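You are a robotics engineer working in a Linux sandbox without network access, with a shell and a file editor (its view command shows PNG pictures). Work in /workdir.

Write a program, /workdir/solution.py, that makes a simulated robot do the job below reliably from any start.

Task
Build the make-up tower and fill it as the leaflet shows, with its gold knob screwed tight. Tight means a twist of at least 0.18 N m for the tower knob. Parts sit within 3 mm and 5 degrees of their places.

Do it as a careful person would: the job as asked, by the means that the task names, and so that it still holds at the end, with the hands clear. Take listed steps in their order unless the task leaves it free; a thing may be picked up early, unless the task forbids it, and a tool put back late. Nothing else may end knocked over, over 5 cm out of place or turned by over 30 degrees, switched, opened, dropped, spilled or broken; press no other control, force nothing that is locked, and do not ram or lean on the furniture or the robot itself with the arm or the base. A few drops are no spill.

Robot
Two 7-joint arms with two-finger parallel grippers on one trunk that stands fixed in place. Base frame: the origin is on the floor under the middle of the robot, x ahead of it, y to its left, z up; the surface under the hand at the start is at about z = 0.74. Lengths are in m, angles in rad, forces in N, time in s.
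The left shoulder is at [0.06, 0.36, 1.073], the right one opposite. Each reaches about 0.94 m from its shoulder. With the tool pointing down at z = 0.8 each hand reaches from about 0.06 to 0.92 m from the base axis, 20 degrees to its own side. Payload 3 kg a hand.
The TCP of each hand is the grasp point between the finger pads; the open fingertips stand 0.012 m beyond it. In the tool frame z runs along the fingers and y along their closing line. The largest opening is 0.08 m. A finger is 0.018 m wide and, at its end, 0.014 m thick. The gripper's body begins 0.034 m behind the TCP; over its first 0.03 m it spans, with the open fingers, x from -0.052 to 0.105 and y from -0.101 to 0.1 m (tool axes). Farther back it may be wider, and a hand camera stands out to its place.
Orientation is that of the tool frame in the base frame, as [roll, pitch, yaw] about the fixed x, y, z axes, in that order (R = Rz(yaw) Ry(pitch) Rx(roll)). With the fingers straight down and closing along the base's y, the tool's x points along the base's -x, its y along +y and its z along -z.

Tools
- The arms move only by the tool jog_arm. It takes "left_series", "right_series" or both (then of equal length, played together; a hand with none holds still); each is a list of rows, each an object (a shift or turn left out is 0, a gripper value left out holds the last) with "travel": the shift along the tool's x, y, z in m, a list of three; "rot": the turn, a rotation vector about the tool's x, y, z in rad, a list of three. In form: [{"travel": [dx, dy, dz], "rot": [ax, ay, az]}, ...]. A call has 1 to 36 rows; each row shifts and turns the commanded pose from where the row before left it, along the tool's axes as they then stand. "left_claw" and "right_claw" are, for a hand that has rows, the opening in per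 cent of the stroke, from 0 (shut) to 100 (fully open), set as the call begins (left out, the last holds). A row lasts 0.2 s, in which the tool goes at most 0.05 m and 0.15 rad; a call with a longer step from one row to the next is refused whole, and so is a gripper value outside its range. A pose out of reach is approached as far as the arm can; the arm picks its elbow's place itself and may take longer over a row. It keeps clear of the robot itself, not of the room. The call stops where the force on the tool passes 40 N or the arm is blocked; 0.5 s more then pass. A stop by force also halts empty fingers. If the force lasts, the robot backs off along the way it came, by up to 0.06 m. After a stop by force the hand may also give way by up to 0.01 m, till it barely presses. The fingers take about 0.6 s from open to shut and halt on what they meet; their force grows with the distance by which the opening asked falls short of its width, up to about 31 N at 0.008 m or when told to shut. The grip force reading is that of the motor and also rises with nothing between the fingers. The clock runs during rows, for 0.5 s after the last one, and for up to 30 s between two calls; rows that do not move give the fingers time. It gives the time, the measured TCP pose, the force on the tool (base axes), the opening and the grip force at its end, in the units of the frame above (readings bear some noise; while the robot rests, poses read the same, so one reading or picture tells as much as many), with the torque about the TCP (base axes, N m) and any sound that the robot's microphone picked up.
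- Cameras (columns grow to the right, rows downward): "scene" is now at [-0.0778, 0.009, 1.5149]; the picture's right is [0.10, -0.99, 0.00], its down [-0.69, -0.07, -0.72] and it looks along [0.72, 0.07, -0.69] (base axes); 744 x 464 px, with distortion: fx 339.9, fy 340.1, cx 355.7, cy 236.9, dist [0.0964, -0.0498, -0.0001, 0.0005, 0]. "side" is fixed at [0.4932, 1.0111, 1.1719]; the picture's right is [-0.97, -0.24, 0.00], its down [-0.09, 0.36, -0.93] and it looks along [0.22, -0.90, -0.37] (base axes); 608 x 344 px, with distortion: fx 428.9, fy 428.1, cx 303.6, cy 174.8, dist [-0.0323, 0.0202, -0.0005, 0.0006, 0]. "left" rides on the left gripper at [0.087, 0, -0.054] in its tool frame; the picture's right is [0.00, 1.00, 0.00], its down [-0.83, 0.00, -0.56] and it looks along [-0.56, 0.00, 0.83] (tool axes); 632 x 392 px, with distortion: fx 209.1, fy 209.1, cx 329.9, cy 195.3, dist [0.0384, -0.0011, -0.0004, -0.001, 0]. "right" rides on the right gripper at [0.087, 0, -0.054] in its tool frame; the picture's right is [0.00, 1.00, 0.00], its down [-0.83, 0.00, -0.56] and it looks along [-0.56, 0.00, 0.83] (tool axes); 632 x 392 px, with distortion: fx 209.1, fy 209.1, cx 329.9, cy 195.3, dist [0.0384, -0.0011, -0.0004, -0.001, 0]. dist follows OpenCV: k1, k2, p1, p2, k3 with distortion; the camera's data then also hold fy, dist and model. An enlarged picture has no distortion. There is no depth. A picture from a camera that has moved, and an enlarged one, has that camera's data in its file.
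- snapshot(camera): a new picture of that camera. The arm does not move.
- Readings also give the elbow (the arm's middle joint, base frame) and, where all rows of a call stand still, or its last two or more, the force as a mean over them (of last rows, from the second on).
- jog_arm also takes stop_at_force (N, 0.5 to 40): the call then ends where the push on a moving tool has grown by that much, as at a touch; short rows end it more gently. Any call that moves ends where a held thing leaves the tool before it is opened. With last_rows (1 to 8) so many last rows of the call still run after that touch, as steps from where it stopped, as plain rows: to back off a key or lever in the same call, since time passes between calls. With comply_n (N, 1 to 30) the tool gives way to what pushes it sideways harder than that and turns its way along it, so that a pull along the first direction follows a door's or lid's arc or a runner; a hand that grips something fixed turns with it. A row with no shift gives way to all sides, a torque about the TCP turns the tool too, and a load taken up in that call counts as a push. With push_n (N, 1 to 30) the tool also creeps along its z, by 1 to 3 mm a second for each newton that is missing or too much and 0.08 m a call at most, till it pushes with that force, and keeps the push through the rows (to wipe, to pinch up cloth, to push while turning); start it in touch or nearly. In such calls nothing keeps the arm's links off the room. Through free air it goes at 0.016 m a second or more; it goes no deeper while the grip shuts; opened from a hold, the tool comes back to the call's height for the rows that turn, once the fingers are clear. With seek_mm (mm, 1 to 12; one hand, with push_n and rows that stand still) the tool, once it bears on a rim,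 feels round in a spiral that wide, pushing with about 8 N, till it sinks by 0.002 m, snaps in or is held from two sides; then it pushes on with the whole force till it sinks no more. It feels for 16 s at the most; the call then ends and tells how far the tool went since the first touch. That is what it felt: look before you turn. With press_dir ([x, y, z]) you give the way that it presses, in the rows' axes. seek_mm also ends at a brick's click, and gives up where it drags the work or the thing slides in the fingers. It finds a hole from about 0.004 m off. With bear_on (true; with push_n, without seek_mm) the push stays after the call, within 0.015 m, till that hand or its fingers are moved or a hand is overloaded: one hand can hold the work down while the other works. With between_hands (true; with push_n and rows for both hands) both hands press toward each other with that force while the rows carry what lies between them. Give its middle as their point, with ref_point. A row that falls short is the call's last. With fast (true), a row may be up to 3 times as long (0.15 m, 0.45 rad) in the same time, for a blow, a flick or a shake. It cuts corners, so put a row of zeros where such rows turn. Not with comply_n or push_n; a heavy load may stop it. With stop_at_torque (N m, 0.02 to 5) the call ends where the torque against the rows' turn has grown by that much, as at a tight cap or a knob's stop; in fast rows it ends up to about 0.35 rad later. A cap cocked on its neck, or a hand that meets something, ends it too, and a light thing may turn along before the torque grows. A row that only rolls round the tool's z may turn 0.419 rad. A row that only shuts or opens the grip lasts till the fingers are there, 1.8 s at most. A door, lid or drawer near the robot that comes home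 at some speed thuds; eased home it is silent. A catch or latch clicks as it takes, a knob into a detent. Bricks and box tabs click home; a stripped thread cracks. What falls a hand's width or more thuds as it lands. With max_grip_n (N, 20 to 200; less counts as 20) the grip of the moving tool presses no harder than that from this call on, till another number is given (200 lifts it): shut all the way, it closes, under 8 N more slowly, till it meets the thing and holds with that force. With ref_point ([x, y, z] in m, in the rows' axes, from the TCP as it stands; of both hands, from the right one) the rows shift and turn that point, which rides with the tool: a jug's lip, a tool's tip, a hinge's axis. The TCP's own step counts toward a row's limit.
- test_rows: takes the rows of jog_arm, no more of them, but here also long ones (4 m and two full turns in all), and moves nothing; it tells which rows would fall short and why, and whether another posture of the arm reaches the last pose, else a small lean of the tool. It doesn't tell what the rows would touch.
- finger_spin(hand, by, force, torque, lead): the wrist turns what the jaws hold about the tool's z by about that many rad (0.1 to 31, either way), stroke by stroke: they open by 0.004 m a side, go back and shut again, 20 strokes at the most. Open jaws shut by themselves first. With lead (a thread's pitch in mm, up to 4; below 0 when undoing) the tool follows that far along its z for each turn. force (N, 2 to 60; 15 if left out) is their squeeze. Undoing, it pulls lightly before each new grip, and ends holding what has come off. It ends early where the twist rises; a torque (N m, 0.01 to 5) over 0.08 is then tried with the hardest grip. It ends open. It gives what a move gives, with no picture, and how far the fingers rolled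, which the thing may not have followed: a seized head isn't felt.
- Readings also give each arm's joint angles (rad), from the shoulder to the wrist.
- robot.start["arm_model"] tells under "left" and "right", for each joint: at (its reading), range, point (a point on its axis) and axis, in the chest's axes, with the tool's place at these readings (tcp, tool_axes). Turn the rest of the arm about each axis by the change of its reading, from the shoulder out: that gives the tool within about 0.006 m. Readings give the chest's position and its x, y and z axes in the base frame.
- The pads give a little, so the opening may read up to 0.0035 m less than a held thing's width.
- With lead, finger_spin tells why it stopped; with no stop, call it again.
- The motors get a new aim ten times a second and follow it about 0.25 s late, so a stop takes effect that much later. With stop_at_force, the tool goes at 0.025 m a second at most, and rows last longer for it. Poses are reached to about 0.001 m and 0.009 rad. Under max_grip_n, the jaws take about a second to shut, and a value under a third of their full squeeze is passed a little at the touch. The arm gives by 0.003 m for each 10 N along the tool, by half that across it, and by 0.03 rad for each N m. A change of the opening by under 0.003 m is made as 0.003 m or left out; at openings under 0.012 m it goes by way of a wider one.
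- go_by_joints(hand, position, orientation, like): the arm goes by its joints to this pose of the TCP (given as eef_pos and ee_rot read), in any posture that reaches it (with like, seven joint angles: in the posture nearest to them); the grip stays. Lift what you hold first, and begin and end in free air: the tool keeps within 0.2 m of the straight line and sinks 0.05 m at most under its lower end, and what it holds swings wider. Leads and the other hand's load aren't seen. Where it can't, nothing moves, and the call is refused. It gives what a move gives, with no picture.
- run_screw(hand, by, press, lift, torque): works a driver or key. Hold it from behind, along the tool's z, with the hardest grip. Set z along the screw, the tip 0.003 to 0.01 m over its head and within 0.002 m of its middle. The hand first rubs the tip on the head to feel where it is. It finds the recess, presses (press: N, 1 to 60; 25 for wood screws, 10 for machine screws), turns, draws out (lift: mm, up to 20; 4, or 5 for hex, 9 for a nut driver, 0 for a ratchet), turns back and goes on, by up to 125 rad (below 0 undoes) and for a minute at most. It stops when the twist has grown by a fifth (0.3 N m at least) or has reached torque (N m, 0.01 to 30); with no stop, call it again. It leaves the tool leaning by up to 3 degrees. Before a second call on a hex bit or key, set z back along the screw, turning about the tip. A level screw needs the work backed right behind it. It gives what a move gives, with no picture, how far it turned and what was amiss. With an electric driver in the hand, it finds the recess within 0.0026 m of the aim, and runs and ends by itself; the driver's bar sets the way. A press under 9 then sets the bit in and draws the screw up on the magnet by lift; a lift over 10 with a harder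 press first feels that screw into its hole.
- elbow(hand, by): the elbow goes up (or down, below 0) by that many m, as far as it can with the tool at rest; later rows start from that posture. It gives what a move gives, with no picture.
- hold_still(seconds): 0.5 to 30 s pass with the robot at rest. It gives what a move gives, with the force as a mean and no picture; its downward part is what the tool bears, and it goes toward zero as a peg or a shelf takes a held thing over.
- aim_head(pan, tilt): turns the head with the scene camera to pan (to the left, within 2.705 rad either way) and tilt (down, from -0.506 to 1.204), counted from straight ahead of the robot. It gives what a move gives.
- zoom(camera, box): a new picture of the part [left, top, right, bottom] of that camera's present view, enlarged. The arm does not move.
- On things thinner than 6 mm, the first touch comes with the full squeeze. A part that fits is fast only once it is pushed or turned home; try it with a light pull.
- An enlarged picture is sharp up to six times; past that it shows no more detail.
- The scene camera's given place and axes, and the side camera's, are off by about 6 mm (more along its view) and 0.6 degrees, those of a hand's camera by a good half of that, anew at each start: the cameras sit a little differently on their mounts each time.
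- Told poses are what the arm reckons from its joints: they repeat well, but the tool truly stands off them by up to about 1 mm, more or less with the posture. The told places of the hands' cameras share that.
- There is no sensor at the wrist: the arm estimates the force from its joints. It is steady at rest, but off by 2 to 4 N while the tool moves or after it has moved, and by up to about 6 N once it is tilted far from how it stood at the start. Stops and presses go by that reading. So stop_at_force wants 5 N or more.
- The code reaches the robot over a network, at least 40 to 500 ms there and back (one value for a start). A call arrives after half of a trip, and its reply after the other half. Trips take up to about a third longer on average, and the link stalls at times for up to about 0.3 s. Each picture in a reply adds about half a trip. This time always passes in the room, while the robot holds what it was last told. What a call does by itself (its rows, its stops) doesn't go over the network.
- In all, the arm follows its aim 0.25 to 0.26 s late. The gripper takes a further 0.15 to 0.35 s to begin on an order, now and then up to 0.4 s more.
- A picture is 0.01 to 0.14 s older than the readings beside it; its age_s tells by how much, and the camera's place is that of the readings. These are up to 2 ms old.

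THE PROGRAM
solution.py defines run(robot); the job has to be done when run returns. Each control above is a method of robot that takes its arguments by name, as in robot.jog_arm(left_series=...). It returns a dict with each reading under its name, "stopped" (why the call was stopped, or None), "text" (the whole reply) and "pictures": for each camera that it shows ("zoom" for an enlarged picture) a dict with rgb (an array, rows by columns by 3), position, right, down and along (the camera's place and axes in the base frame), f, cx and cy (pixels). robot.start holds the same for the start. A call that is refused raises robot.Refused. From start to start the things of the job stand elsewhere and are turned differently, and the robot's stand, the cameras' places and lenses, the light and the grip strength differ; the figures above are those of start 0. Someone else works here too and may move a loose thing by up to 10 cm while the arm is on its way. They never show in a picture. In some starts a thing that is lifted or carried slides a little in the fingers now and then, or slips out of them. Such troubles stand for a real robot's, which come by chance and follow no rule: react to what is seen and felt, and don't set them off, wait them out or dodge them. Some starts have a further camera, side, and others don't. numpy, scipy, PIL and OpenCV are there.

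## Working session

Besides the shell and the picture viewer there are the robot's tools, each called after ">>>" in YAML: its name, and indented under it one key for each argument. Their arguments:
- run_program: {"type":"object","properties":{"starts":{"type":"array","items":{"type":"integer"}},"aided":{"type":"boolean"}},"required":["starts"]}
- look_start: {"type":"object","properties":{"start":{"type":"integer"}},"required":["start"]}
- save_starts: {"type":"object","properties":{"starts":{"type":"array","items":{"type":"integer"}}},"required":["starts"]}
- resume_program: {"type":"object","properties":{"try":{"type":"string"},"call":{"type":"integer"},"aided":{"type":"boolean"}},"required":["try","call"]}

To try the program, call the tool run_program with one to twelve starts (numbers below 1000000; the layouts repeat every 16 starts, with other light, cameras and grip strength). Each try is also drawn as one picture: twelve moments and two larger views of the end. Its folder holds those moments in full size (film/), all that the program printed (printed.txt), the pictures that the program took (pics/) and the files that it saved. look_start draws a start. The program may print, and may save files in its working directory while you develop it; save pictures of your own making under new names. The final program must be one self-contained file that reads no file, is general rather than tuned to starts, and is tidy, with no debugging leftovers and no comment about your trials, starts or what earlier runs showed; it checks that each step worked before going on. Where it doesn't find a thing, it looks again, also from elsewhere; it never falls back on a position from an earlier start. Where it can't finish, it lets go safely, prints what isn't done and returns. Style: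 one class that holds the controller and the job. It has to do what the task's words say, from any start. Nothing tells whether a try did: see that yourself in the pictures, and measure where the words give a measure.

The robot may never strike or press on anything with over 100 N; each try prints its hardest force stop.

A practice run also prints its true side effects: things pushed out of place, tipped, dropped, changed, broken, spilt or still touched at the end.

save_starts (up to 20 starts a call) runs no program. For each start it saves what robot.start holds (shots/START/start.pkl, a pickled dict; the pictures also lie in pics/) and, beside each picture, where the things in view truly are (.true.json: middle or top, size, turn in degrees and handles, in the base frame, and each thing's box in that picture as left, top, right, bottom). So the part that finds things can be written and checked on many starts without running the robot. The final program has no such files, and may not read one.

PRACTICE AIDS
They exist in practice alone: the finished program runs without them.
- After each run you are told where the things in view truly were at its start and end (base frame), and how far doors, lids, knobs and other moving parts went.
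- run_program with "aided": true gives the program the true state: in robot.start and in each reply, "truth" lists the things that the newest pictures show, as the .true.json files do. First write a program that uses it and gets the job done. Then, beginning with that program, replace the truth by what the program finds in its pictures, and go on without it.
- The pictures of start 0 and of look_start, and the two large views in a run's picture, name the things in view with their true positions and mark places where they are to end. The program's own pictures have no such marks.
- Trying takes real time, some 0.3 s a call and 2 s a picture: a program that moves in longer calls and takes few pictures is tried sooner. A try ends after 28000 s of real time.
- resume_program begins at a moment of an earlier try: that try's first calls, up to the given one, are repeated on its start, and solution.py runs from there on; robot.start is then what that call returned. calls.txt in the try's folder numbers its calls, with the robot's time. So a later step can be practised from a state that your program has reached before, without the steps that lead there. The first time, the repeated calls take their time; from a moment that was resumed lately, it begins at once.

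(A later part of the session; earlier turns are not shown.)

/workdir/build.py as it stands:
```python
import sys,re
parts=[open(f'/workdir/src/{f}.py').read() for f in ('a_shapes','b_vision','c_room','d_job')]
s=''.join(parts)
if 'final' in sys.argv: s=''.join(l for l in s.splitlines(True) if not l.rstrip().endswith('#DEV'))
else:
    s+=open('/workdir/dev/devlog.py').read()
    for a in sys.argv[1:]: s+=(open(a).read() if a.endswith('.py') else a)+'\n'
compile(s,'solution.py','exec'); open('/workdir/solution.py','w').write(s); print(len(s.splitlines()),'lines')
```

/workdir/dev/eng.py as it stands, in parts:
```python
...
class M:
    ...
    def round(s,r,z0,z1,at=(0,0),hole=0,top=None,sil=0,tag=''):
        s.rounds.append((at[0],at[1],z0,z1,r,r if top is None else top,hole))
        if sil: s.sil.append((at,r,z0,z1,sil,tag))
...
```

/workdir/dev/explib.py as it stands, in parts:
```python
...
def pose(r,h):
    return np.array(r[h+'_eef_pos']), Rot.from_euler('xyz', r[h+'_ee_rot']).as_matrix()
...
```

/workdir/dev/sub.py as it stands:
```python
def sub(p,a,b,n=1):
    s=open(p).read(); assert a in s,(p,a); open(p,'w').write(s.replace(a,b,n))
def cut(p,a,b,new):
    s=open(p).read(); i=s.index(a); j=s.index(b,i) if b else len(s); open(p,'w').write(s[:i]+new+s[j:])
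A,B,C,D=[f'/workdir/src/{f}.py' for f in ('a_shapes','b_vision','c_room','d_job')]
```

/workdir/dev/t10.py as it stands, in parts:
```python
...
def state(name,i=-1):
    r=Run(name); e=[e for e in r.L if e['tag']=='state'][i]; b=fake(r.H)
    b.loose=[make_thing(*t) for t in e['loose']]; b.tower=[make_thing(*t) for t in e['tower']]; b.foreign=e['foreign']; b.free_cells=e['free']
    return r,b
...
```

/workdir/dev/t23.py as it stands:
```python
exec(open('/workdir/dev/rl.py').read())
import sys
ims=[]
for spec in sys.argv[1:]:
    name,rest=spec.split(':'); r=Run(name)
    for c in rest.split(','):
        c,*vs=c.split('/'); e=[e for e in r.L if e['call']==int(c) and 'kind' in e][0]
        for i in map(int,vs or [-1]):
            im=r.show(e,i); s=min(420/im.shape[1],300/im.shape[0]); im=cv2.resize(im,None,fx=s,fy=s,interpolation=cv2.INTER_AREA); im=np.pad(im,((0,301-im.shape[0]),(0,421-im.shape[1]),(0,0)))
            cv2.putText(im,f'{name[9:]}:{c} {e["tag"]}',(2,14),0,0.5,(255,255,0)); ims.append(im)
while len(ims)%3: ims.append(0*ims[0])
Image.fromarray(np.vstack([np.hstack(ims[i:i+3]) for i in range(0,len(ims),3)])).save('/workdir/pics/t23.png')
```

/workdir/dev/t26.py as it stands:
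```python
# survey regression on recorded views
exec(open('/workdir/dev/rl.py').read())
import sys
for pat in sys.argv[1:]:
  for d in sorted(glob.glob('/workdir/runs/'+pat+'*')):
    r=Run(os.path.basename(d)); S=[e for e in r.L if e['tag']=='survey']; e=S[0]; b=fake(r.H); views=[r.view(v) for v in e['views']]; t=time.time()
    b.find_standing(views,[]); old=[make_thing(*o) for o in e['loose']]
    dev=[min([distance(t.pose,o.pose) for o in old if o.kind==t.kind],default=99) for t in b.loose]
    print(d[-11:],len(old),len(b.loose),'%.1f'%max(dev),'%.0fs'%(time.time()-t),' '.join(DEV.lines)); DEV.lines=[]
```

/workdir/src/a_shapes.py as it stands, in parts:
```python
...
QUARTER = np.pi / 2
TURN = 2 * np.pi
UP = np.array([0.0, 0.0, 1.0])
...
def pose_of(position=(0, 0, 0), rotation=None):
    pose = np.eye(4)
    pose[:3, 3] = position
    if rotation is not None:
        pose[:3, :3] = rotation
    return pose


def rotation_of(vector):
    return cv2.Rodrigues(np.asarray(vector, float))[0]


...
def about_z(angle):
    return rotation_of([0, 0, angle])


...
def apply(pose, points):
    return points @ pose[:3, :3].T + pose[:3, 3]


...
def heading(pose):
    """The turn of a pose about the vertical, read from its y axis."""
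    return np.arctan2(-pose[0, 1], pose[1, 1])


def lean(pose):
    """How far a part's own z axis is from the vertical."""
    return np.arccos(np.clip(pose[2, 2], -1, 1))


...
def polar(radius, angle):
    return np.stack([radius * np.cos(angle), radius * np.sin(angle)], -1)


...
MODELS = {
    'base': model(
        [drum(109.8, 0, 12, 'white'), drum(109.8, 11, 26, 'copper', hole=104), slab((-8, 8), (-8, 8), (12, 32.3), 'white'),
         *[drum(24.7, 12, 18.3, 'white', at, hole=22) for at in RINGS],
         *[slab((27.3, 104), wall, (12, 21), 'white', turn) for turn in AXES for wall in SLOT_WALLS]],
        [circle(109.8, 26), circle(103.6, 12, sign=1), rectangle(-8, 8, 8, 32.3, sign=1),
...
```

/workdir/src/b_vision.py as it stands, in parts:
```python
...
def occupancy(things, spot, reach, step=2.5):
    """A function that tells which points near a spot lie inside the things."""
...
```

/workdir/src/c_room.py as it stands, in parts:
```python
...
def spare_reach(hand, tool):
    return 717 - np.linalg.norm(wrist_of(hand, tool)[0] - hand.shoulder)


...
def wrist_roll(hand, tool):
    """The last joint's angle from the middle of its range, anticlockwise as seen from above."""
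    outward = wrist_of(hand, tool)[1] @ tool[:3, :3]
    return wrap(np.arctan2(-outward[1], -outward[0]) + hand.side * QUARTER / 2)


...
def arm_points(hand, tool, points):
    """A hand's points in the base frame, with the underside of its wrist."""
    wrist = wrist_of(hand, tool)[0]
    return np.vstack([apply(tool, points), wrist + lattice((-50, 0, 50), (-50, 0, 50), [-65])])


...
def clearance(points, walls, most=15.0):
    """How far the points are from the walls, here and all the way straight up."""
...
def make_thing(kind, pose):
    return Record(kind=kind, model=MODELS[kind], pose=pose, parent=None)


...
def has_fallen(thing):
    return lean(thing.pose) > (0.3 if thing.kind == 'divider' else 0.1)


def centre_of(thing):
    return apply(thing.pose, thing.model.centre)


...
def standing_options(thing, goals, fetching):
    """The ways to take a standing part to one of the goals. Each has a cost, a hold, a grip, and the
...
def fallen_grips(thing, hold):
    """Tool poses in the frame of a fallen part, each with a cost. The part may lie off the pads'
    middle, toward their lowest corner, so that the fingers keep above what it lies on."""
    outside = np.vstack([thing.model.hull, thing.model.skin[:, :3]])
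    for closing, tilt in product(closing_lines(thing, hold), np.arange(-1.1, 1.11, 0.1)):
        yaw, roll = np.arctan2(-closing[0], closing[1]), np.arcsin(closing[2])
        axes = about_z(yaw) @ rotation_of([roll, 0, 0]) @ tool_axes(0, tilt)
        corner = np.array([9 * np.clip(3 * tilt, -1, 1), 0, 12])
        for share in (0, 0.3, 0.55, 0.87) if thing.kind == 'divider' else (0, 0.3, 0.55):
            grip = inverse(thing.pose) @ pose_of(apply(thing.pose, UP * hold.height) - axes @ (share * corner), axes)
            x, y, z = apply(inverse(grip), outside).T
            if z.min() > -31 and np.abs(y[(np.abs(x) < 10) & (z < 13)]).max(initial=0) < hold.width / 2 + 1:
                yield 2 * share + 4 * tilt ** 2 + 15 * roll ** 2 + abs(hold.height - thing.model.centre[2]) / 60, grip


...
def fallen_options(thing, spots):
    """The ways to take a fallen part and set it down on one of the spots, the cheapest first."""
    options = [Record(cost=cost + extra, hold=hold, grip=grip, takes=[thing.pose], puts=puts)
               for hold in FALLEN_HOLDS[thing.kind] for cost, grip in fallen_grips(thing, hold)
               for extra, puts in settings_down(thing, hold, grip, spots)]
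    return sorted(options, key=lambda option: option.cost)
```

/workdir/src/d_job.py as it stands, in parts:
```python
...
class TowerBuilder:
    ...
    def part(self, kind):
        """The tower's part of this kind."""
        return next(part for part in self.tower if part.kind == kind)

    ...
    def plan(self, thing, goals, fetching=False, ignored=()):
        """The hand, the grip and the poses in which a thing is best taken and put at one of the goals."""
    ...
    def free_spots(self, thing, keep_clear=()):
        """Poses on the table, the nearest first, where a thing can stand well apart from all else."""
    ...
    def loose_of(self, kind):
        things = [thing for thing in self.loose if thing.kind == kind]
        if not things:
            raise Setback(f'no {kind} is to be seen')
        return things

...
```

```bash
cd /workdir && python - <<'E'
import sys
sys.path.insert(0,'dev')
from sub import *
sub(C,"if thing.kind == 'divider' else (0, 0.3, 0.55):","if hold.flat else (0, 0.3, 0.55):")
E
cat > dev/t35.py <<'E'
# how often can a part that lies on the tower be taken?
__name__='x'
exec(open('/workdir/dev/t10.py').read())
r,b=state('024_start5',4); DEV.calls=0; rng=np.random.default_rng(1)
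b.loose=[t for t in b.loose if t.kind=='rack']; full=b.tower; tier=b.part('large tier'); c=tier.pose[:3,3]
for kind,z,rad in (('bottle',841.5,13.5),('knob',842.7,14.7),('lipstick',838,10)):
  out=[]
  while len(out)<8:
    m=MODELS[kind]; a=rng.uniform(0,TURN); R=about_z(rng.uniform(0,TURN))@rotation_of([QUARTER,0,0]); mid=np.r_[c[:2]+polar(rng.uniform(30,70),a),z]
    th=make_thing(kind,pose_of(mid-R@UP*m.height/2,R)); occ=occupancy(b.tower,mid,60)
    if occ(apply(th.pose,m.skin[:,:3])).mean()>0.01: continue
    b.loose=b.loose[:1]+[th]; p=b.plan(th,b.free_spots(th),True); out.append(f'{np.linalg.norm((mid-c)[:2]):.0f}:{p.cost:.0f}')
  print(kind,*out,flush=True)
E
python dev/t35.py
```

```text
bottle 36:inf 47:inf 52:32 60:34 69:10 52:inf 55:inf 48:inf
knob 64:inf 60:inf 57:32 62:inf 64:30 56:inf 41:inf 62:29
lipstick 49:inf 38:inf 45:inf 45:inf 67:inf 42:10 31:inf 49:inf
```

```bash
cd /workdir && (python dev/t26.py '023_start4[5678]' > /tmp/a.txt 2>&1 & python dev/t26.py '023_start49' '023_start50' '020_start39' '024_start[49]' > /tmp/b.txt 2>&1; wait); cat /tmp/a.txt /tmp/b.txt | sed -E 's/ ?\([a-z]*-?[0-9]+\/[0-9]+\)//g; s/\|-?[0-9]+\/[0-9]+//g' | cut -c1-260; grep -h "survey" runs/023_start4[78]/log.txt | head -3 | sed -E 's/ ?\([a-z]*-?[0-9]+\/[0-9]+\)//g; s/\|-?[0-9]+\/[0-9]+//g' | cut -c1-260
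```

```text
023_start45 22 22 0.0 19s bas83/90 lar79/87 sma70/83 rac53/90 33/96 32/84 33/92 28/94 col75/88 pot81/85 pot83/77 pot72/80 pot60/67 lip56/83 lip56/82 lip56/79 lip42/76 bot72/86 bot65/88 bot64/85 bot63/85 kno70/90
023_start46 22 22 0.0 21s bas81/88 lar76/81 sma62/75 rac68/85 60/89 44/91 35/89 34/92 col42/83 pot79/80 pot80/77 pot77/68 pot55/78 lip59/67 lip51/74 lip59/65 lip57/62 bot64/82 bot63/82 bot58/79 bot55/77 kno62/85
023_start47 22 22 0.0 19s bas85/91 lar79/87 sma63/87 rac56/92 33/94 35/88 33/92 40/93 col79/96 pot81/84 pot81/82 pot78/82 pot70/76 lip62/86 lip59/83 lip57/74 lip50/78 bot76/91 bot72/88 bot66/89 bot67/86 kno73/91
023_start48 22 22 0.0 19s bas83/92 lar74/88 sma65/78 rac52/94 65/93 55/90 49/93 57/99 col73/86 pot80/83 pot78/79 pot82/74 pot72/83 lip57/78 lip54/79 lip49/77 lip44/77 bot67/82 bot62/87 bot66/82 bot64/83 kno67/90
023_start49 22 22 0.0 19s bas80/89 lar79/90 sma64/90 rac70/92 74/93 54/97 49/91 35/96 col77/71 pot78/89 pot78/86 pot80/82 pot64/78 lip48/85 lip57/69 lip51/68 lip48/69 bot63/87 bot63/78 bot55/79 bot60/71 kno67/74
023_start50 22 22 0.0 20s bas86/92 lar83/91 sma62/86 rac44/95 36/90 39/94 35/97 48/90 col60/91 pot79/87 pot81/85 pot78/82 pot76/82 lip65/81 lip55/90 lip53/71 lip44/73 bot67/89 bot67/89 bot64/88 bot67/86 kno68/90
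020_start39 21 20 3.9 17s bas83/88 lar72/88 sma50/66 rac50/93 49/99 49/90 56/93 61/87 col74/89 pot85/84 pot83/83 pot80/63 pot64/78 lip48/60 lip49/51 bot55/73 bot54/70 bot48/71 bot55/47 kno62/67
/024_start4 22 22 0.0 20s bas84/92 lar79/88 sma67/83 rac54/96 47/97 43/97 51/93 59/91 col74/99 pot80/84 pot71/81 pot74/76 pot67/77 lip57/82 lip53/83 lip53/76 lip35/67 bot69/87 bot66/85 bot64/82 bot61/84 kno72/90
/024_start9 22 22 0.0 20s bas82/90 lar74/90 sma70/83 rac52/94 37/96 35/96 39/91 57/91 col76/97 pot80/85 pot77/85 pot74/80 pot72/73 lip57/82 lip61/77 lip52/84 lip48/76 bot73/89 bot66/87 bot59/87 bot57/88 kno70/88
[44 72] survey bas85/91 lar79/87 sma63/87 rac56/92 33/94 35/88 33/92 24/93 col79/96 pot81/84 pot81/82 pot78/82 pot70/76 lip62/86 lip59/83 lip57/74 lip49/78 bot76/91 bot72/88 bot66/89 bot67/86 kno73/91 missing {}
[44 66] survey bas83/92 lar74/88 sma65/78 rac52/94 48/93 35/90 30/93 43/99 col73/86 pot80/83 pot78/79 pot82/74 pot72/83 lip57/78 lip54/79 lip50/77 lip44/77 bot67/82 bot62/87 bot66/82 bot64/83 kno67/90 missing {}
```

```bash
cd /workdir && cp -r src bak/src_025 && python build.py dev/drops.py "DROP_KINDS=['divider']; DROP_EACH=3; DROP_OVER=0.0; DROP_SEED=5; DEV_SETBACKS=8; only('pot','divider')"
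```

```text
2139 lines
```

>>> run_program:
  starts: [1,3,10,11,12,13]
  aided: true

```text
start 1: the program ran to its end; ended at 833 s after 499 calls; force stops 0; side effects: none; picture: runs/025_start1/film.png
truly, at the start (base frame, m): tower base middle [0.768, -0.069, 0.757], turned -82.0 degrees; cream pot middle [0.716, 0.444, 0.76], turned 173.0 degrees; divider middle [0.65, 0.369, 0.771], turned 1.0 degrees; cream pot middle [0.597, -0.025, 0.76], turned -159.0 degrees; divider middle [0.651, 0.334, 0.771], turned 1.0 degrees; cream pot middle [0.786, 0.105, 0.76], turned -99.0 degrees; divider middle [0.651, 0.299, 0.771], turned 1.0 degrees; cream pot middle [0.681, 0.144, 0.76], turned -35.0 degrees; divider middle [0.651, 0.264, 0.771], turned 1.0 degrees; tower column middle [0.72, -0.31, 0.784], turned -96.0 degrees; large tier middle [0.828, 0.237, 0.791], turned -89.0 degrees; small tier middle [0.698, -0.547, 0.755], turned 108.0 degrees; serum bottle middle [0.652, -0.382, 0.767], turned -75.0 degrees; black lipstick middle [0.612, -0.149, 0.774], turned 37.0 degrees; serum bottle middle [0.706, -0.375, 0.767], turned -108.0 degrees; black lipstick middle [0.807, -0.245, 0.774], turned -179.0 degrees
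truly, at the end (base frame, m): tower base middle [0.668, -0.012, 0.757], turned -90.0 degrees; cream pot middle [0.715, 0.034, 0.772], turned 113.0 degrees; divider middle [0.668, -0.078, 0.775], turned -90.0 degrees; cream pot middle [0.62, 0.034, 0.772], turned -128.0 degrees; divider middle [0.668, 0.054, 0.775], turned -90.0 degrees; cream pot middle [0.714, -0.058, 0.772], turned -84.0 degrees; divider middle [0.733, -0.012, 0.775], turned 0.0 degrees; cream pot middle [0.62, -0.059, 0.772], turned -109.0 degrees; divider middle [0.602, -0.012, 0.775], turned 0.0 degrees; tower column middle [0.72, -0.31, 0.784], turned -96.0 degrees; large tier middle [0.829, 0.237, 0.791], turned -89.0 degrees; small tier middle [0.698, -0.547, 0.755], turned 108.0 degrees; serum bottle middle [0.652, -0.382, 0.767], turned -75.0 degrees; black lipstick middle [0.612, -0.149, 0.774], turned 37.0 degrees; serum bottle middle [0.706, -0.375, 0.767], turned -108.0 degrees; black lipstick middle [0.807, -0.245, 0.774], turned -179.0 degrees
Setback: the divider has slipped out of the fingers.
Setback: the divider has slipped out of the fingers.
Setback: the divider has slipped out of the fingers.
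Not done: 1 x column not in place, 1 x large tier not in place, 4 x bottle not in place, 1 x small tier not in place, 1 x knob not in place, 4 x lipstick not in place.

start 3: the program ran to its end; ended at 1112 s after 629 calls; force stops 0; side effects: none; picture: runs/025_start3/film.png
truly, at the start (base frame, m): tower base middle [0.778, -0.075, 0.757], turned -105.0 degrees; cream pot middle [0.777, 0.319, 0.76], turned -102.0 degrees; divider middle [0.676, 0.34, 0.771], turned 6.0 degrees; cream pot middle [0.6, 0.169, 0.76], turned -113.0 degrees; divider middle [0.68, 0.305, 0.771], turned 6.0 degrees; cream pot middle [0.585, 0.266, 0.76], turned -91.0 degrees; divider middle [0.683, 0.271, 0.771], turned 6.0 degrees; cream pot middle [0.677, 0.11, 0.76], turned -44.0 degrees; divider middle [0.686, 0.236, 0.771], turned 6.0 degrees; tower column middle [0.689, -0.501, 0.784], turned 34.0 degrees; large tier middle [0.846, 0.178, 0.791], turned -88.0 degrees; small tier middle [0.808, -0.331, 0.755], turned -177.0 degrees; serum bottle middle [0.683, -0.325, 0.767], turned 155.0 degrees; black lipstick middle [0.62, -0.409, 0.774], turned 161.0 degrees; serum bottle middle [0.615, -0.358, 0.767], turned -83.0 degrees; black lipstick middle [0.741, -0.426, 0.774], turned 40.0 degrees
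truly, at the end (base frame, m): tower base middle [0.673, -0.007, 0.757], turned -90.0 degrees; cream pot middle [0.626, 0.04, 0.772], turned -131.0 degrees; divider middle [0.608, -0.007, 0.775], turned 0.0 degrees; cream pot middle [0.72, -0.053, 0.772], turned -59.0 degrees; divider middle [0.738, -0.007, 0.775], turned 0.0 degrees; cream pot middle [0.627, -0.053, 0.772], turned 148.0 degrees; divider middle [0.673, -0.072, 0.775], turned 90.0 degrees; cream pot middle [0.719, 0.04, 0.772], turned -59.0 degrees; divider middle [0.672, 0.059, 0.775], turned -90.0 degrees; tower column middle [0.689, -0.501, 0.784], turned 34.0 degrees; large tier middle [0.846, 0.178, 0.791], turned -88.0 degrees; small tier middle [0.808, -0.331, 0.755], turned -177.0 degrees; serum bottle middle [0.683, -0.325, 0.767], turned 155.0 degrees; black lipstick middle [0.62, -0.409, 0.774], turned 161.0 degrees; serum bottle middle [0.615, -0.358, 0.767], turned -83.0 degrees; black lipstick middle [0.741, -0.426, 0.774], turned 40.0 degrees
Setback: the fingers did not close on the pot.
Setback: the divider has slipped out of the fingers.
Setback: the divider has slipped out of the fingers.
Setback: the divider has slipped out of the fingers.
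Not done: 1 x column not in place, 1 x large tier not in place, 4 x bottle not in place, 1 x small tier not in place, 1 x knob not in place, 4 x lipstick not in place.

start 10: the program ran to its end; ended at 1257 s after 626 calls; force stops 0; side effects: none; picture: runs/025_start10/film.png
truly, at the start (base frame, m): tower base middle [0.794, -0.092, 0.757], turned 85.0 degrees; cream pot middle [0.627, 0.148, 0.76], turned -85.0 degrees; divider middle [0.677, 0.371, 0.771], turned 1.0 degrees; cream pot middle [0.813, 0.437, 0.76], turned 73.0 degrees; divider middle [0.678, 0.336, 0.771], turned 1.0 degrees; cream pot middle [0.697, 0.12, 0.76], turned 42.0 degrees; divider middle [0.678, 0.301, 0.771], turned 1.0 degrees; cream pot middle [0.613, 0.062, 0.76], turned -70.0 degrees; divider middle [0.679, 0.266, 0.771], turned 1.0 degrees; tower column middle [0.635, -0.173, 0.784], turned 24.0 degrees; large tier middle [0.841, 0.214, 0.791], turned -86.0 degrees; small tier middle [0.92, -0.381, 0.755], turned -92.0 degrees; serum bottle middle [0.823, -0.391, 0.767], turned -82.0 degrees; black lipstick middle [0.751, -0.573, 0.774], turned 144.0 degrees; serum bottle middle [0.643, -0.073, 0.767], turned 85.0 degrees; black lipstick middle [0.599, -0.253, 0.774], turned 93.0 degrees
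truly, at the end (base frame, m): tower base middle [0.687, -0.033, 0.757], turned 90.0 degrees; cream pot middle [0.733, 0.014, 0.772], turned -160.0 degrees; divider middle [0.687, -0.099, 0.775], turned -90.0 degrees; cream pot middle [0.733, -0.08, 0.772], turned 57.0 degrees; divider middle [0.752, -0.033, 0.775], turned 0.0 degrees; cream pot middle [0.64, -0.08, 0.772], turned -18.0 degrees; divider middle [0.686, 0.033, 0.775], turned 90.0 degrees; cream pot middle [0.64, 0.014, 0.772], turned -39.0 degrees; divider middle [0.621, -0.034, 0.775], turned -180.0 degrees; tower column middle [0.635, -0.173, 0.784], turned 24.0 degrees; large tier middle [0.841, 0.214, 0.791], turned -86.0 degrees; small tier middle [0.92, -0.381, 0.755], turned -92.0 degrees; serum bottle middle [0.823, -0.391, 0.767], turned -82.0 degrees; black lipstick middle [0.751, -0.573, 0.774], turned 144.0 degrees; serum bottle middle [0.647, -0.314, 0.767], turned 85.0 degrees; black lipstick middle [0.599, -0.253, 0.774], turned 93.0 degrees
Setback: the divider has slipped out of the fingers.
Setback: the divider has slipped out of the fingers.
Setback: the divider has slipped out of the fingers.
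Not done: 1 x column not in place, 1 x large tier not in place, 4 x bottle not in place, 1 x small tier not in place, 1 x knob not in place, 4 x lipstick not in place.

start 11: the program ran to its end; ended at 1191 s after 499 calls; force stops 0; side effects: none; picture: runs/025_start11/film.png
truly, at the start (base frame, m): tower base middle [0.802, -0.001, 0.757], turned 110.0 degrees; cream pot middle [0.612, 0.263, 0.76], turned -179.0 degrees; divider middle [0.702, 0.348, 0.771], turned -1.0 degrees; cream pot middle [0.61, -0.15, 0.76], turned 92.0 degrees; divider middle [0.701, 0.313, 0.771], turned -1.0 degrees; cream pot middle [0.779, 0.47, 0.76], turned 86.0 degrees; divider middle [0.7, 0.278, 0.771], turned -1.0 degrees; cream pot middle [0.617, 0.179, 0.76], turned 91.0 degrees; divider middle [0.699, 0.243, 0.771], turned -1.0 degrees; tower column middle [0.897, -0.207, 0.784], turned 50.0 degrees; large tier middle [0.858, 0.252, 0.791], turned -88.0 degrees; small tier middle [0.851, -0.309, 0.755], turned 7.0 degrees; serum bottle middle [0.621, -0.068, 0.767], turned -105.0 degrees; black lipstick middle [0.863, -0.404, 0.774], turned -29.0 degrees; serum bottle middle [0.734, -0.347, 0.767], turned -47.0 degrees; black lipstick middle [0.727, -0.185, 0.774], turned 138.0 degrees
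truly, at the end (base frame, m): tower base middle [0.657, 0.027, 0.757], turned 180.0 degrees; cream pot middle [0.611, -0.02, 0.772], turned 60.0 degrees; divider middle [0.723, 0.026, 0.775], turned 0.0 degrees; cream pot middle [0.704, 0.073, 0.772], turned 31.0 degrees; divider middle [0.62, 0.271, 0.746], turned -25.0 degrees; cream pot middle [0.61, 0.073, 0.772], turned 72.0 degrees; divider middle [0.657, 0.093, 0.775], turned -90.0 degrees; cream pot middle [0.703, -0.02, 0.772], turned 121.0 degrees; divider middle [0.658, -0.04, 0.775], turned 90.0 degrees; tower column middle [0.897, -0.207, 0.784], turned 50.0 degrees; large tier middle [0.858, 0.252, 0.791], turned -88.0 degrees; small tier middle [0.851, -0.309, 0.755], turned 7.0 degrees; serum bottle middle [0.668, -0.204, 0.767], turned -120.0 degrees; black lipstick middle [0.863, -0.404, 0.774], turned -29.0 degrees; serum bottle middle [0.734, -0.347, 0.767], turned -47.0 degrees; black lipstick middle [0.727, -0.185, 0.774], turned 138.0 degrees
Setback: the divider has slipped out of the fingers.
Setback: the divider has slipped out of the fingers.
Setback: the divider has slipped out of the fingers.
Setback: there is no way to take the divider to its place.
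Setback: there is no way to take the divider to its place.
Setback: there is no way to take the divider to its place.
Setback: there is no way to take the divider to its place.
Setback: there is no way to take the divider to its place.
Setback: there is no way to take the divider to its place.
Not done: 1 x divider not in place, 1 x column not in place, 1 x large tier not in place, 4 x bottle not in place, 1 x small tier not in place, 1 x knob not in place, 4 x lipstick not in place.

start 12: the program ran to its end; ended at 646 s after 294 calls; force stops 0; side effects: none; picture: runs/025_start12/film.png
truly, at the start (base frame, m): tower base middle [0.811, 0.016, 0.757], turned -89.0 degrees; cream pot middle [0.648, 0.519, 0.76], turned 27.0 degrees; divider middle [0.74, 0.539, 0.771], turned -1.0 degrees; cream pot middle [0.598, 0.215, 0.76], turned -67.0 degrees; divider middle [0.739, 0.504, 0.771], turned -1.0 degrees; cream pot middle [0.605, 0.432, 0.76], turned 51.0 degrees; divider middle [0.738, 0.469, 0.771], turned -1.0 degrees; cream pot middle [0.631, 0.128, 0.76], turned -76.0 degrees; divider middle [0.737, 0.434, 0.771], turned -1.0 degrees; tower column middle [0.745, -0.152, 0.784], turned 148.0 degrees; large tier middle [0.84, 0.306, 0.791], turned 89.0 degrees; small tier middle [0.903, -0.234, 0.755], turned -88.0 degrees; serum bottle middle [0.674, -0.226, 0.767], turned -90.0 degrees; black lipstick middle [0.733, -0.341, 0.774], turned -99.0 degrees; serum bottle middle [0.868, -0.401, 0.767], turned -98.0 degrees; black lipstick middle [0.821, -0.22, 0.774], turned -6.0 degrees
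truly, at the end (base frame, m): tower base middle [0.672, 0.007, 0.757], turned 180.0 degrees; cream pot middle [0.626, 0.055, 0.772], turned 11.0 degrees; divider middle [0.733, 0.483, 0.771], turned -9.0 degrees; cream pot middle [0.719, 0.053, 0.772], turned -157.0 degrees; divider middle [0.739, 0.504, 0.771], turned -1.0 degrees; cream pot middle [0.626, -0.04, 0.772], turned -38.0 degrees; divider middle [0.738, 0.469, 0.771], turned -1.0 degrees; cream pot middle [0.718, -0.04, 0.772], turned -91.0 degrees; divider middle [0.672, -0.058, 0.775], turned -90.0 degrees; tower column middle [0.745, -0.152, 0.784], turned 148.0 degrees; large tier middle [0.84, 0.306, 0.791], turned 89.0 degrees; small tier middle [0.903, -0.234, 0.755], turned -88.0 degrees; serum bottle middle [0.674, -0.226, 0.767], turned -90.0 degrees; black lipstick middle [0.733, -0.341, 0.774], turned -99.0 degrees; serum bottle middle [0.868, -0.401, 0.767], turned -98.0 degrees; black lipstick middle [0.821, -0.22, 0.774], turned -6.0 degrees
Setback: the divider has slipped out of the fingers.
Setback: there is no way to take the divider to its place.
Setback: there is no way to take the divider to its place.
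Setback: there is no way to take the divider to its place.
Setback: there is no way to take the divider to its place.
Setback: there is no way to take the divider to its place.
Setback: there is no way to take the divider to its place.
Setback: there is no way to take the divider to its place.
Setback: there is no way to take the divider to its place.
Not done: 3 x divider not in place, 1 x column not in place, 1 x large tier not in place, 4 x bottle not in place, 1 x small tier not in place, 1 x knob not in place, 4 x lipstick not in place.

start 13: the program ran to its end; ended at 928 s after 480 calls; force stops 0; side effects: none; picture: runs/025_start13/film.png
truly, at the start (base frame, m): tower base middle [0.813, 0.067, 0.757], turned -83.0 degrees; cream pot middle [0.655, 0.657, 0.76], turned 85.0 degrees; divider middle [0.713, 0.554, 0.771], turned 29.0 degrees; cream pot middle [0.668, 0.292, 0.76], turned -108.0 degrees; divider middle [0.73, 0.524, 0.771], turned 29.0 degrees; cream pot middle [0.597, -0.038, 0.76], turned -169.0 degrees; divider middle [0.747, 0.493, 0.771], turned 29.0 degrees; cream pot middle [0.597, 0.376, 0.76], turned -152.0 degrees; divider middle [0.764, 0.463, 0.771], turned 29.0 degrees; tower column middle [0.682, -0.286, 0.784], turned -139.0 degrees; large tier middle [0.817, 0.307, 0.791], turned -94.0 degrees; small tier middle [0.813, -0.198, 0.755], turned -85.0 degrees; serum bottle middle [0.72, -0.125, 0.767], turned 10.0 degrees; black lipstick middle [0.597, -0.181, 0.774], turned 35.0 degrees; serum bottle middle [0.745, -0.373, 0.767], turned 82.0 degrees; black lipstick middle [0.642, -0.137, 0.774], turned 176.0 degrees
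truly, at the end (base frame, m): tower base middle [0.663, 0.022, 0.757], turned 180.0 degrees; cream pot middle [0.709, -0.024, 0.772], turned 55.0 degrees; divider middle [0.663, -0.044, 0.775], turned -90.0 degrees; cream pot middle [0.71, 0.069, 0.772], turned 163.0 degrees; divider middle [0.596, 0.022, 0.775], turned 0.0 degrees; cream pot middle [0.617, -0.025, 0.772], turned 161.0 degrees; divider middle [0.728, 0.022, 0.775], turned 0.0 degrees; cream pot middle [0.616, 0.069, 0.772], turned -151.0 degrees; divider middle [0.663, 0.088, 0.775], turned -90.0 degrees; tower column middle [0.682, -0.286, 0.784], turned -139.0 degrees; large tier middle [0.817, 0.307, 0.791], turned -94.0 degrees; small tier middle [0.813, -0.198, 0.755], turned -85.0 degrees; serum bottle middle [0.72, -0.125, 0.767], turned 10.0 degrees; black lipstick middle [0.597, -0.181, 0.774], turned 35.0 degrees; serum bottle middle [0.745, -0.373, 0.767], turned 82.0 degrees; black lipstick middle [0.642, -0.137, 0.774], turned 176.0 degrees
Setback: the divider has slipped out of the fingers.
Setback: the divider has slipped out of the fingers.
Setback: the divider has slipped out of the fingers.
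Not done: 1 x column not in place, 1 x large tier not in place, 4 x bottle not in place, 1 x small tier not in place, 1 x knob not in place, 4 x lipstick not in place.
```

```bash
cd /workdir && python build.py final && python dev/dg.py 025 | sed -E 's/ (pot|bot|lip)[LR](~0\.[0-9])?\.//g' | cut -c1-520
```

```text
2034 lines
start1  basR. divL DROP@651,299,812
  !195 the divider has slipped out of the fingers divL. divL DROP@655,256,854 !261 [F285 div 724,204,752 z-0.1 0.84/0.77] divL{1.7>1.9,0.3>0.1}(-6.3) [F318 div 768,489,743 z-0.0 0.86/0.72] divL{1.6>0.0,0.5>1.1}. [F350 div 748,498,741 z1.0 0.56/0.94] divL. divL. divL DROP@775,492,855 !414 [F437 div 775,492,741 z1.0 0.56/0.90] divL. divL.
start10  basR. divL DROP@681,244,855
  !217 the divider has slipped out of the fingers [F253 div 688,235,743 z0.0 0.84/0.75] divL{1.6>1.6,0.4>0.4}. [F285 div 803,514,742 z-0.0 0.86/0.81] divL{1.6>1.6,0.0>0.0}. [F317 div 802,482,743 z-0.0 0.86/0.73] divL{1.6>0.0,0.5>1.1}. [F351 div 748,497,741 z1.0 0.57/0.93] divL. divL DROP@674,235,855 !393 [F427 div 680,236,742 z0.0 0.84/0.77] divL{1.6>1.6,0.0>0.0}. [F459 div 693,179,742 z0.0 0.86/0.80] divR{1.6>0.0,0.5>1.1}. [F495 div 677,162,741 z1.0 0.71/0.92] divL. divL. divL~0.2 DROP@698,237,855 !567 [F592 div 6
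start11  basR~0.4. divL DROP@699,243,805
  !194 the divider has slipped out of the fingers [F219 div 695,234,752 z-0.2 0.81/0.83] divL{1.8>1.9,0.2>0.1}(-2.6) [F253 div 719,519,743 z-0.0 0.86/0.76] divL{1.6>0.0,0.5>1.1}. [F285 div 678,527,741 z1.0 0.56/0.86] divL. divL DROP@701,348,828 !327 divL. divL. divL DROP@698,307,855 !421 [F474 div 629,292,747 z-0.0 0.83/0.82]
  !474 there is no way to take the divider to its place !481 !485 !489 !493 !497
start12  basL~0.4. divL DROP@734,484,854
  !219 the divider has slipped out of the fingers divL.
  !258 there is no way to take the divider to its place !268 !272 !276 !280 !284 !288 !292
start13  basL~0.2. divL. divL DROP@758,439,855
  !227 the divider has slipped out of the fingers [F252 div 756,439,749 z1.0 0.61/0.92] divL. divL DROP@730,524,806 !293 divL. divL DROP@730,522,831 !358 [F411 div 750,490,760 z-0.0 0.86/0.82] divL{1.6>0.0,1.0>0.6}(1.3) [F446 div 673,382,741 z1.0 0.69/0.94] divL.
start3  basR. potR
  !119 the fingers did not close on the pot [F146 pot 638,137,740 z1.0 0.72/0.84] divL DROP@680,211,855
  !252 the divider has slipped out of the fingers [F288 div 698,205,742 z0.0 0.82/0.72] divL{1.6>1.6,0.4>0.4}. [F321 div 809,473,742 z0.0 0.86/0.72] divL{1.5>1.6,0.0>0.0}. [F353 div 804,442,743 z0.0 0.86/0.61] divL{1.6>0.0,0.5>1.1}. [F385 div 748,497,740 z1.0 0.57/0.81] divL. divL. divL DROP@679,305,832 !455 divL. divL. divL{0.2>0.0,0.2>0.0} DROP@695,224,855 !540 [F563 div 699,221,760 z-0.0 0.82/0.82] divL{1.6>0.0,0.6>1.0}(1.4) [F595 div 677,497,741 z1.0 0.55/0.87] divL.
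```

```bash
cd /workdir && cat > dev/t36.py <<'E'
__name__='x'
exec(open('/workdir/dev/t10.py').read())
def why(b,th,goals,n=6):
    walls=b.walls(th); rows=[]
    if has_fallen(th): walls[walls[:,5]<centre_of(th)[2]+2,5]-=4.5
    for o in fallen_options(th,goals) if has_fallen(th) else standing_options(th,goals,True):
      for h in b.hands:
        for take in o.takes:
          tool=take@o.grip; pts=arm_points(h,tool,o.hold.points)
          if spare_reach(h,tool)>8 and abs(wrist_roll(h,tool))<2.6 and o.puts: rows.append((min(clearance(pts,walls),pts[:,2].min()-736.5),o,h,tool,pts))
    print(len(rows),'options')
    for c,o,h,tool,pts in sorted(rows,key=lambda r:-r[0])[:n]:
        i=np.argmin([clearance(pts,w[None]) for w in walls])
        print('  ',round(c,1),round(o.cost,1),o.hold.height,o.hold.flat,h.name,'lean',round(lean(tool@np.diag([1,-1,-1,1])),2),walls[i].round().tolist(),pts[:,2].min().round(1))
if len(sys.argv)>1:
  for name in sys.argv[1:]:
    r,b=state(name); DEV.calls=0; print(name,[(t.kind,t.pose[:3,3].round(),round(heading(t.pose),2)) for t in b.loose if t.kind=='rack'])
    for th in b.loose_of('divider'):
        p=b.plan(th,b.free_spots(th),True); print(th.pose[:3,3].round(1),th.pose[:3,0].round(2),th.pose[:3,2].round(2),p.cost)
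        if p.cost==np.inf: why(b,th,b.free_spots(th),4)
E
python dev/t36.py 025_start11 025_start12; python dev/t23.py 025_start11:474/0/2/3
```

```text
025_start11 [('rack', array([701., 296., 738.]), np.float64(3.12))]
[629.  291.7 747.2] [ 0.9  -0.42  0.1 ] [-0.42 -0.91 -0.04] inf
889 options
   1.7 30.8 14 x left lean 0.71 [740.0, 274.0, 661.0, 276.0, 2.0, 756.0] 739.3
   1.7 31.0 14 x left lean 0.71 [740.0, 274.0, 661.0, 276.0, 2.0, 756.0] 739.3
   1.7 34.2 14 x left lean 0.71 [740.0, 274.0, 661.0, 276.0, 2.0, 756.0] 739.3
   1.6 29.3 8 x left lean 0.51 [740.0, 274.0, 661.0, 276.0, 2.0, 756.0] 739.5
025_start12 [('rack', array([739., 486., 740.]), np.float64(3.12))]
[739.7 503.6 747.7] [-1.    0.01  0.  ] [0.   0.01 1.  ] inf
33 options
   2.2 7.6 14 x left lean 0.19 [773.0, 482.0, 703.0, 492.0, 2.0, 775.0] 761.7
   2.2 7.6 14 x left lean 0.19 [773.0, 482.0, 703.0, 492.0, 2.0, 775.0] 761.7
   1.9 6 14 x left lean 0.01 [773.0, 482.0, 703.0, 492.0, 2.0, 775.0] 761.6
   1.9 6 14 x left lean 0.01 [773.0, 482.0, 703.0, 492.0, 2.0, 775.0] 761.6
[739.1 468.7 747.8] [-1.    0.02  0.  ] [0.   0.01 1.  ] 9.253419855102514
[737.9 486.6 740. ] [-0.99  0.14  0.  ] [ 0. -0.  1.] inf
30 options
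   -1.4 12.4 14 x left lean 0.8 [774.0, 468.0, 704.0, 469.0, 2.0, 783.0] 754.0
   -1.6 14.0 14 x left lean 1.0 [775.0, 503.0, 705.0, 504.0, 2.0, 783.0] 747.2
   -1.6 10.8 14 x left lean 0.6 [775.0, 503.0, 705.0, 504.0, 2.0, 783.0] 749.6
   -1.6 10.8 14 x left lean 0.6 [775.0, 503.0, 705.0, 504.0, 2.0, 783.0] 754.0
```

View /workdir/pics/t23.png

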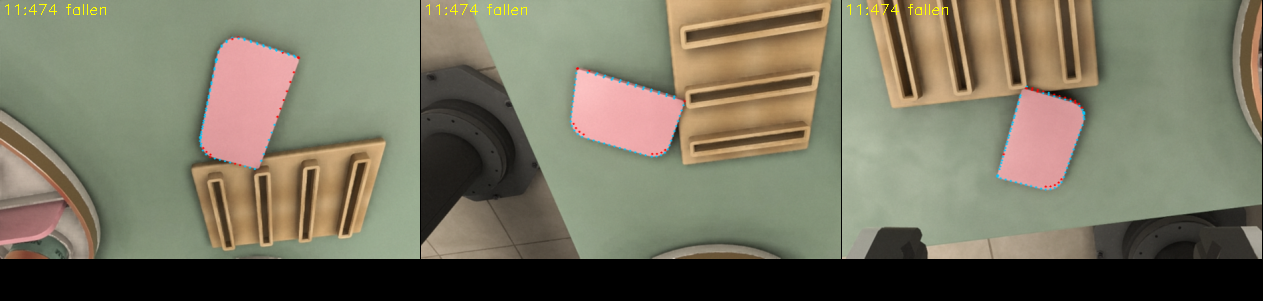

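```bash
cd /workdir && awk -F'[][ ]' '$2>=205 && $2<=262' runs/025_start12/log.txt | grep -v " jog \|elbow" | sed -E 's/(lar|sma|col|lip|bot|kno)[0-9]+\/[0-9]+ ?//g' | cut -c1-330
```

```text
[206 393]   refit pot d [-0.11 -0.38 -0.11] [ 4. 15.  0.] z 751.75 sup 0.94 107
[206 393 real 453] PICK divider left [741. 539. 748.] -> [672. -59. 752.] h 24 y leans 0.00 0.00 tools 0.00 0.00 cost 5.57 tilt 0.00 yaws -0.02 -1.58
[213 403]   refit divider d [-0.44  0.    0.65] [ 1. -0. -4.] z 748.50 sup 0.97 146
[216 410]   refit divider d [ 0.21  0.32 -0.56] [ 0. -0. -1.] z 747.93 sup 0.94 143
[218 416] NOTE DROP divider [734. 484. 854.]
[219 418] SETBACK the divider has slipped out of the fingers
[229 429] survey tower 0.59 0.72 1.1 (75/74) (56/67) rac45/95 (45/95) 57/94|28/44|20/42 50/97|62/33|16/44 72/87|56/47|58/21 -70/34|-75/20|-59/44 div26/97 (21/47) (76/74) (46/65) (60/69) (68/67) missing {}
[229 429 real 510] PICK divider left [739. 434. 748.] -> [672. -59. 752.] h 24 y leans 0.00 0.00 tools 0.00 0.00 cost 5.61 tilt 0.00 yaws -0.02 -1.58
[237 459]   refit divider d [-0.85 -0.03  0.36] [-1. -0.  1.] z 748.45 sup 0.98 146
[240 466]   refit divider d [ 0.03  0.05 -0.16] [-1.  1.  1.] z 748.28 sup 0.98 143
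[244 475]   around lipstick [648. 162.] 0.00
[244 475]   around bottle [ 675. -227.] 0.00
[245 475]   refit base d [-0.07  0.13  0.01] [-3.  2. -1.] z 739.55 sup 0.75 377
[246 475]   grip divider d [-2.8  -0.29  1.86] [-3. 83. -4.] z 856.35 sup 0.97 80
[249 483]   grip divider d [-1.44 -0.09  1.64] [-1. 40. -1.] z 774.13 sup 0.89 80
[249 483]   refit base d [-0.22 -0.13 -0.01] [ 0. -0.  0.] z 739.54 sup 0.75 264
[251 489]  PRESS divider [-0.17  0.76  0.49] [4. 2. 1.] F [ 0.21 -1.7  -1.1 ]
[258 498]   refit divider d [-0.41  0.38  1.4 ] [-1.  5.  2.] z 753.10 sup 0.94 161
[258 498] SETBACK there is no way to take the divider to its place
```

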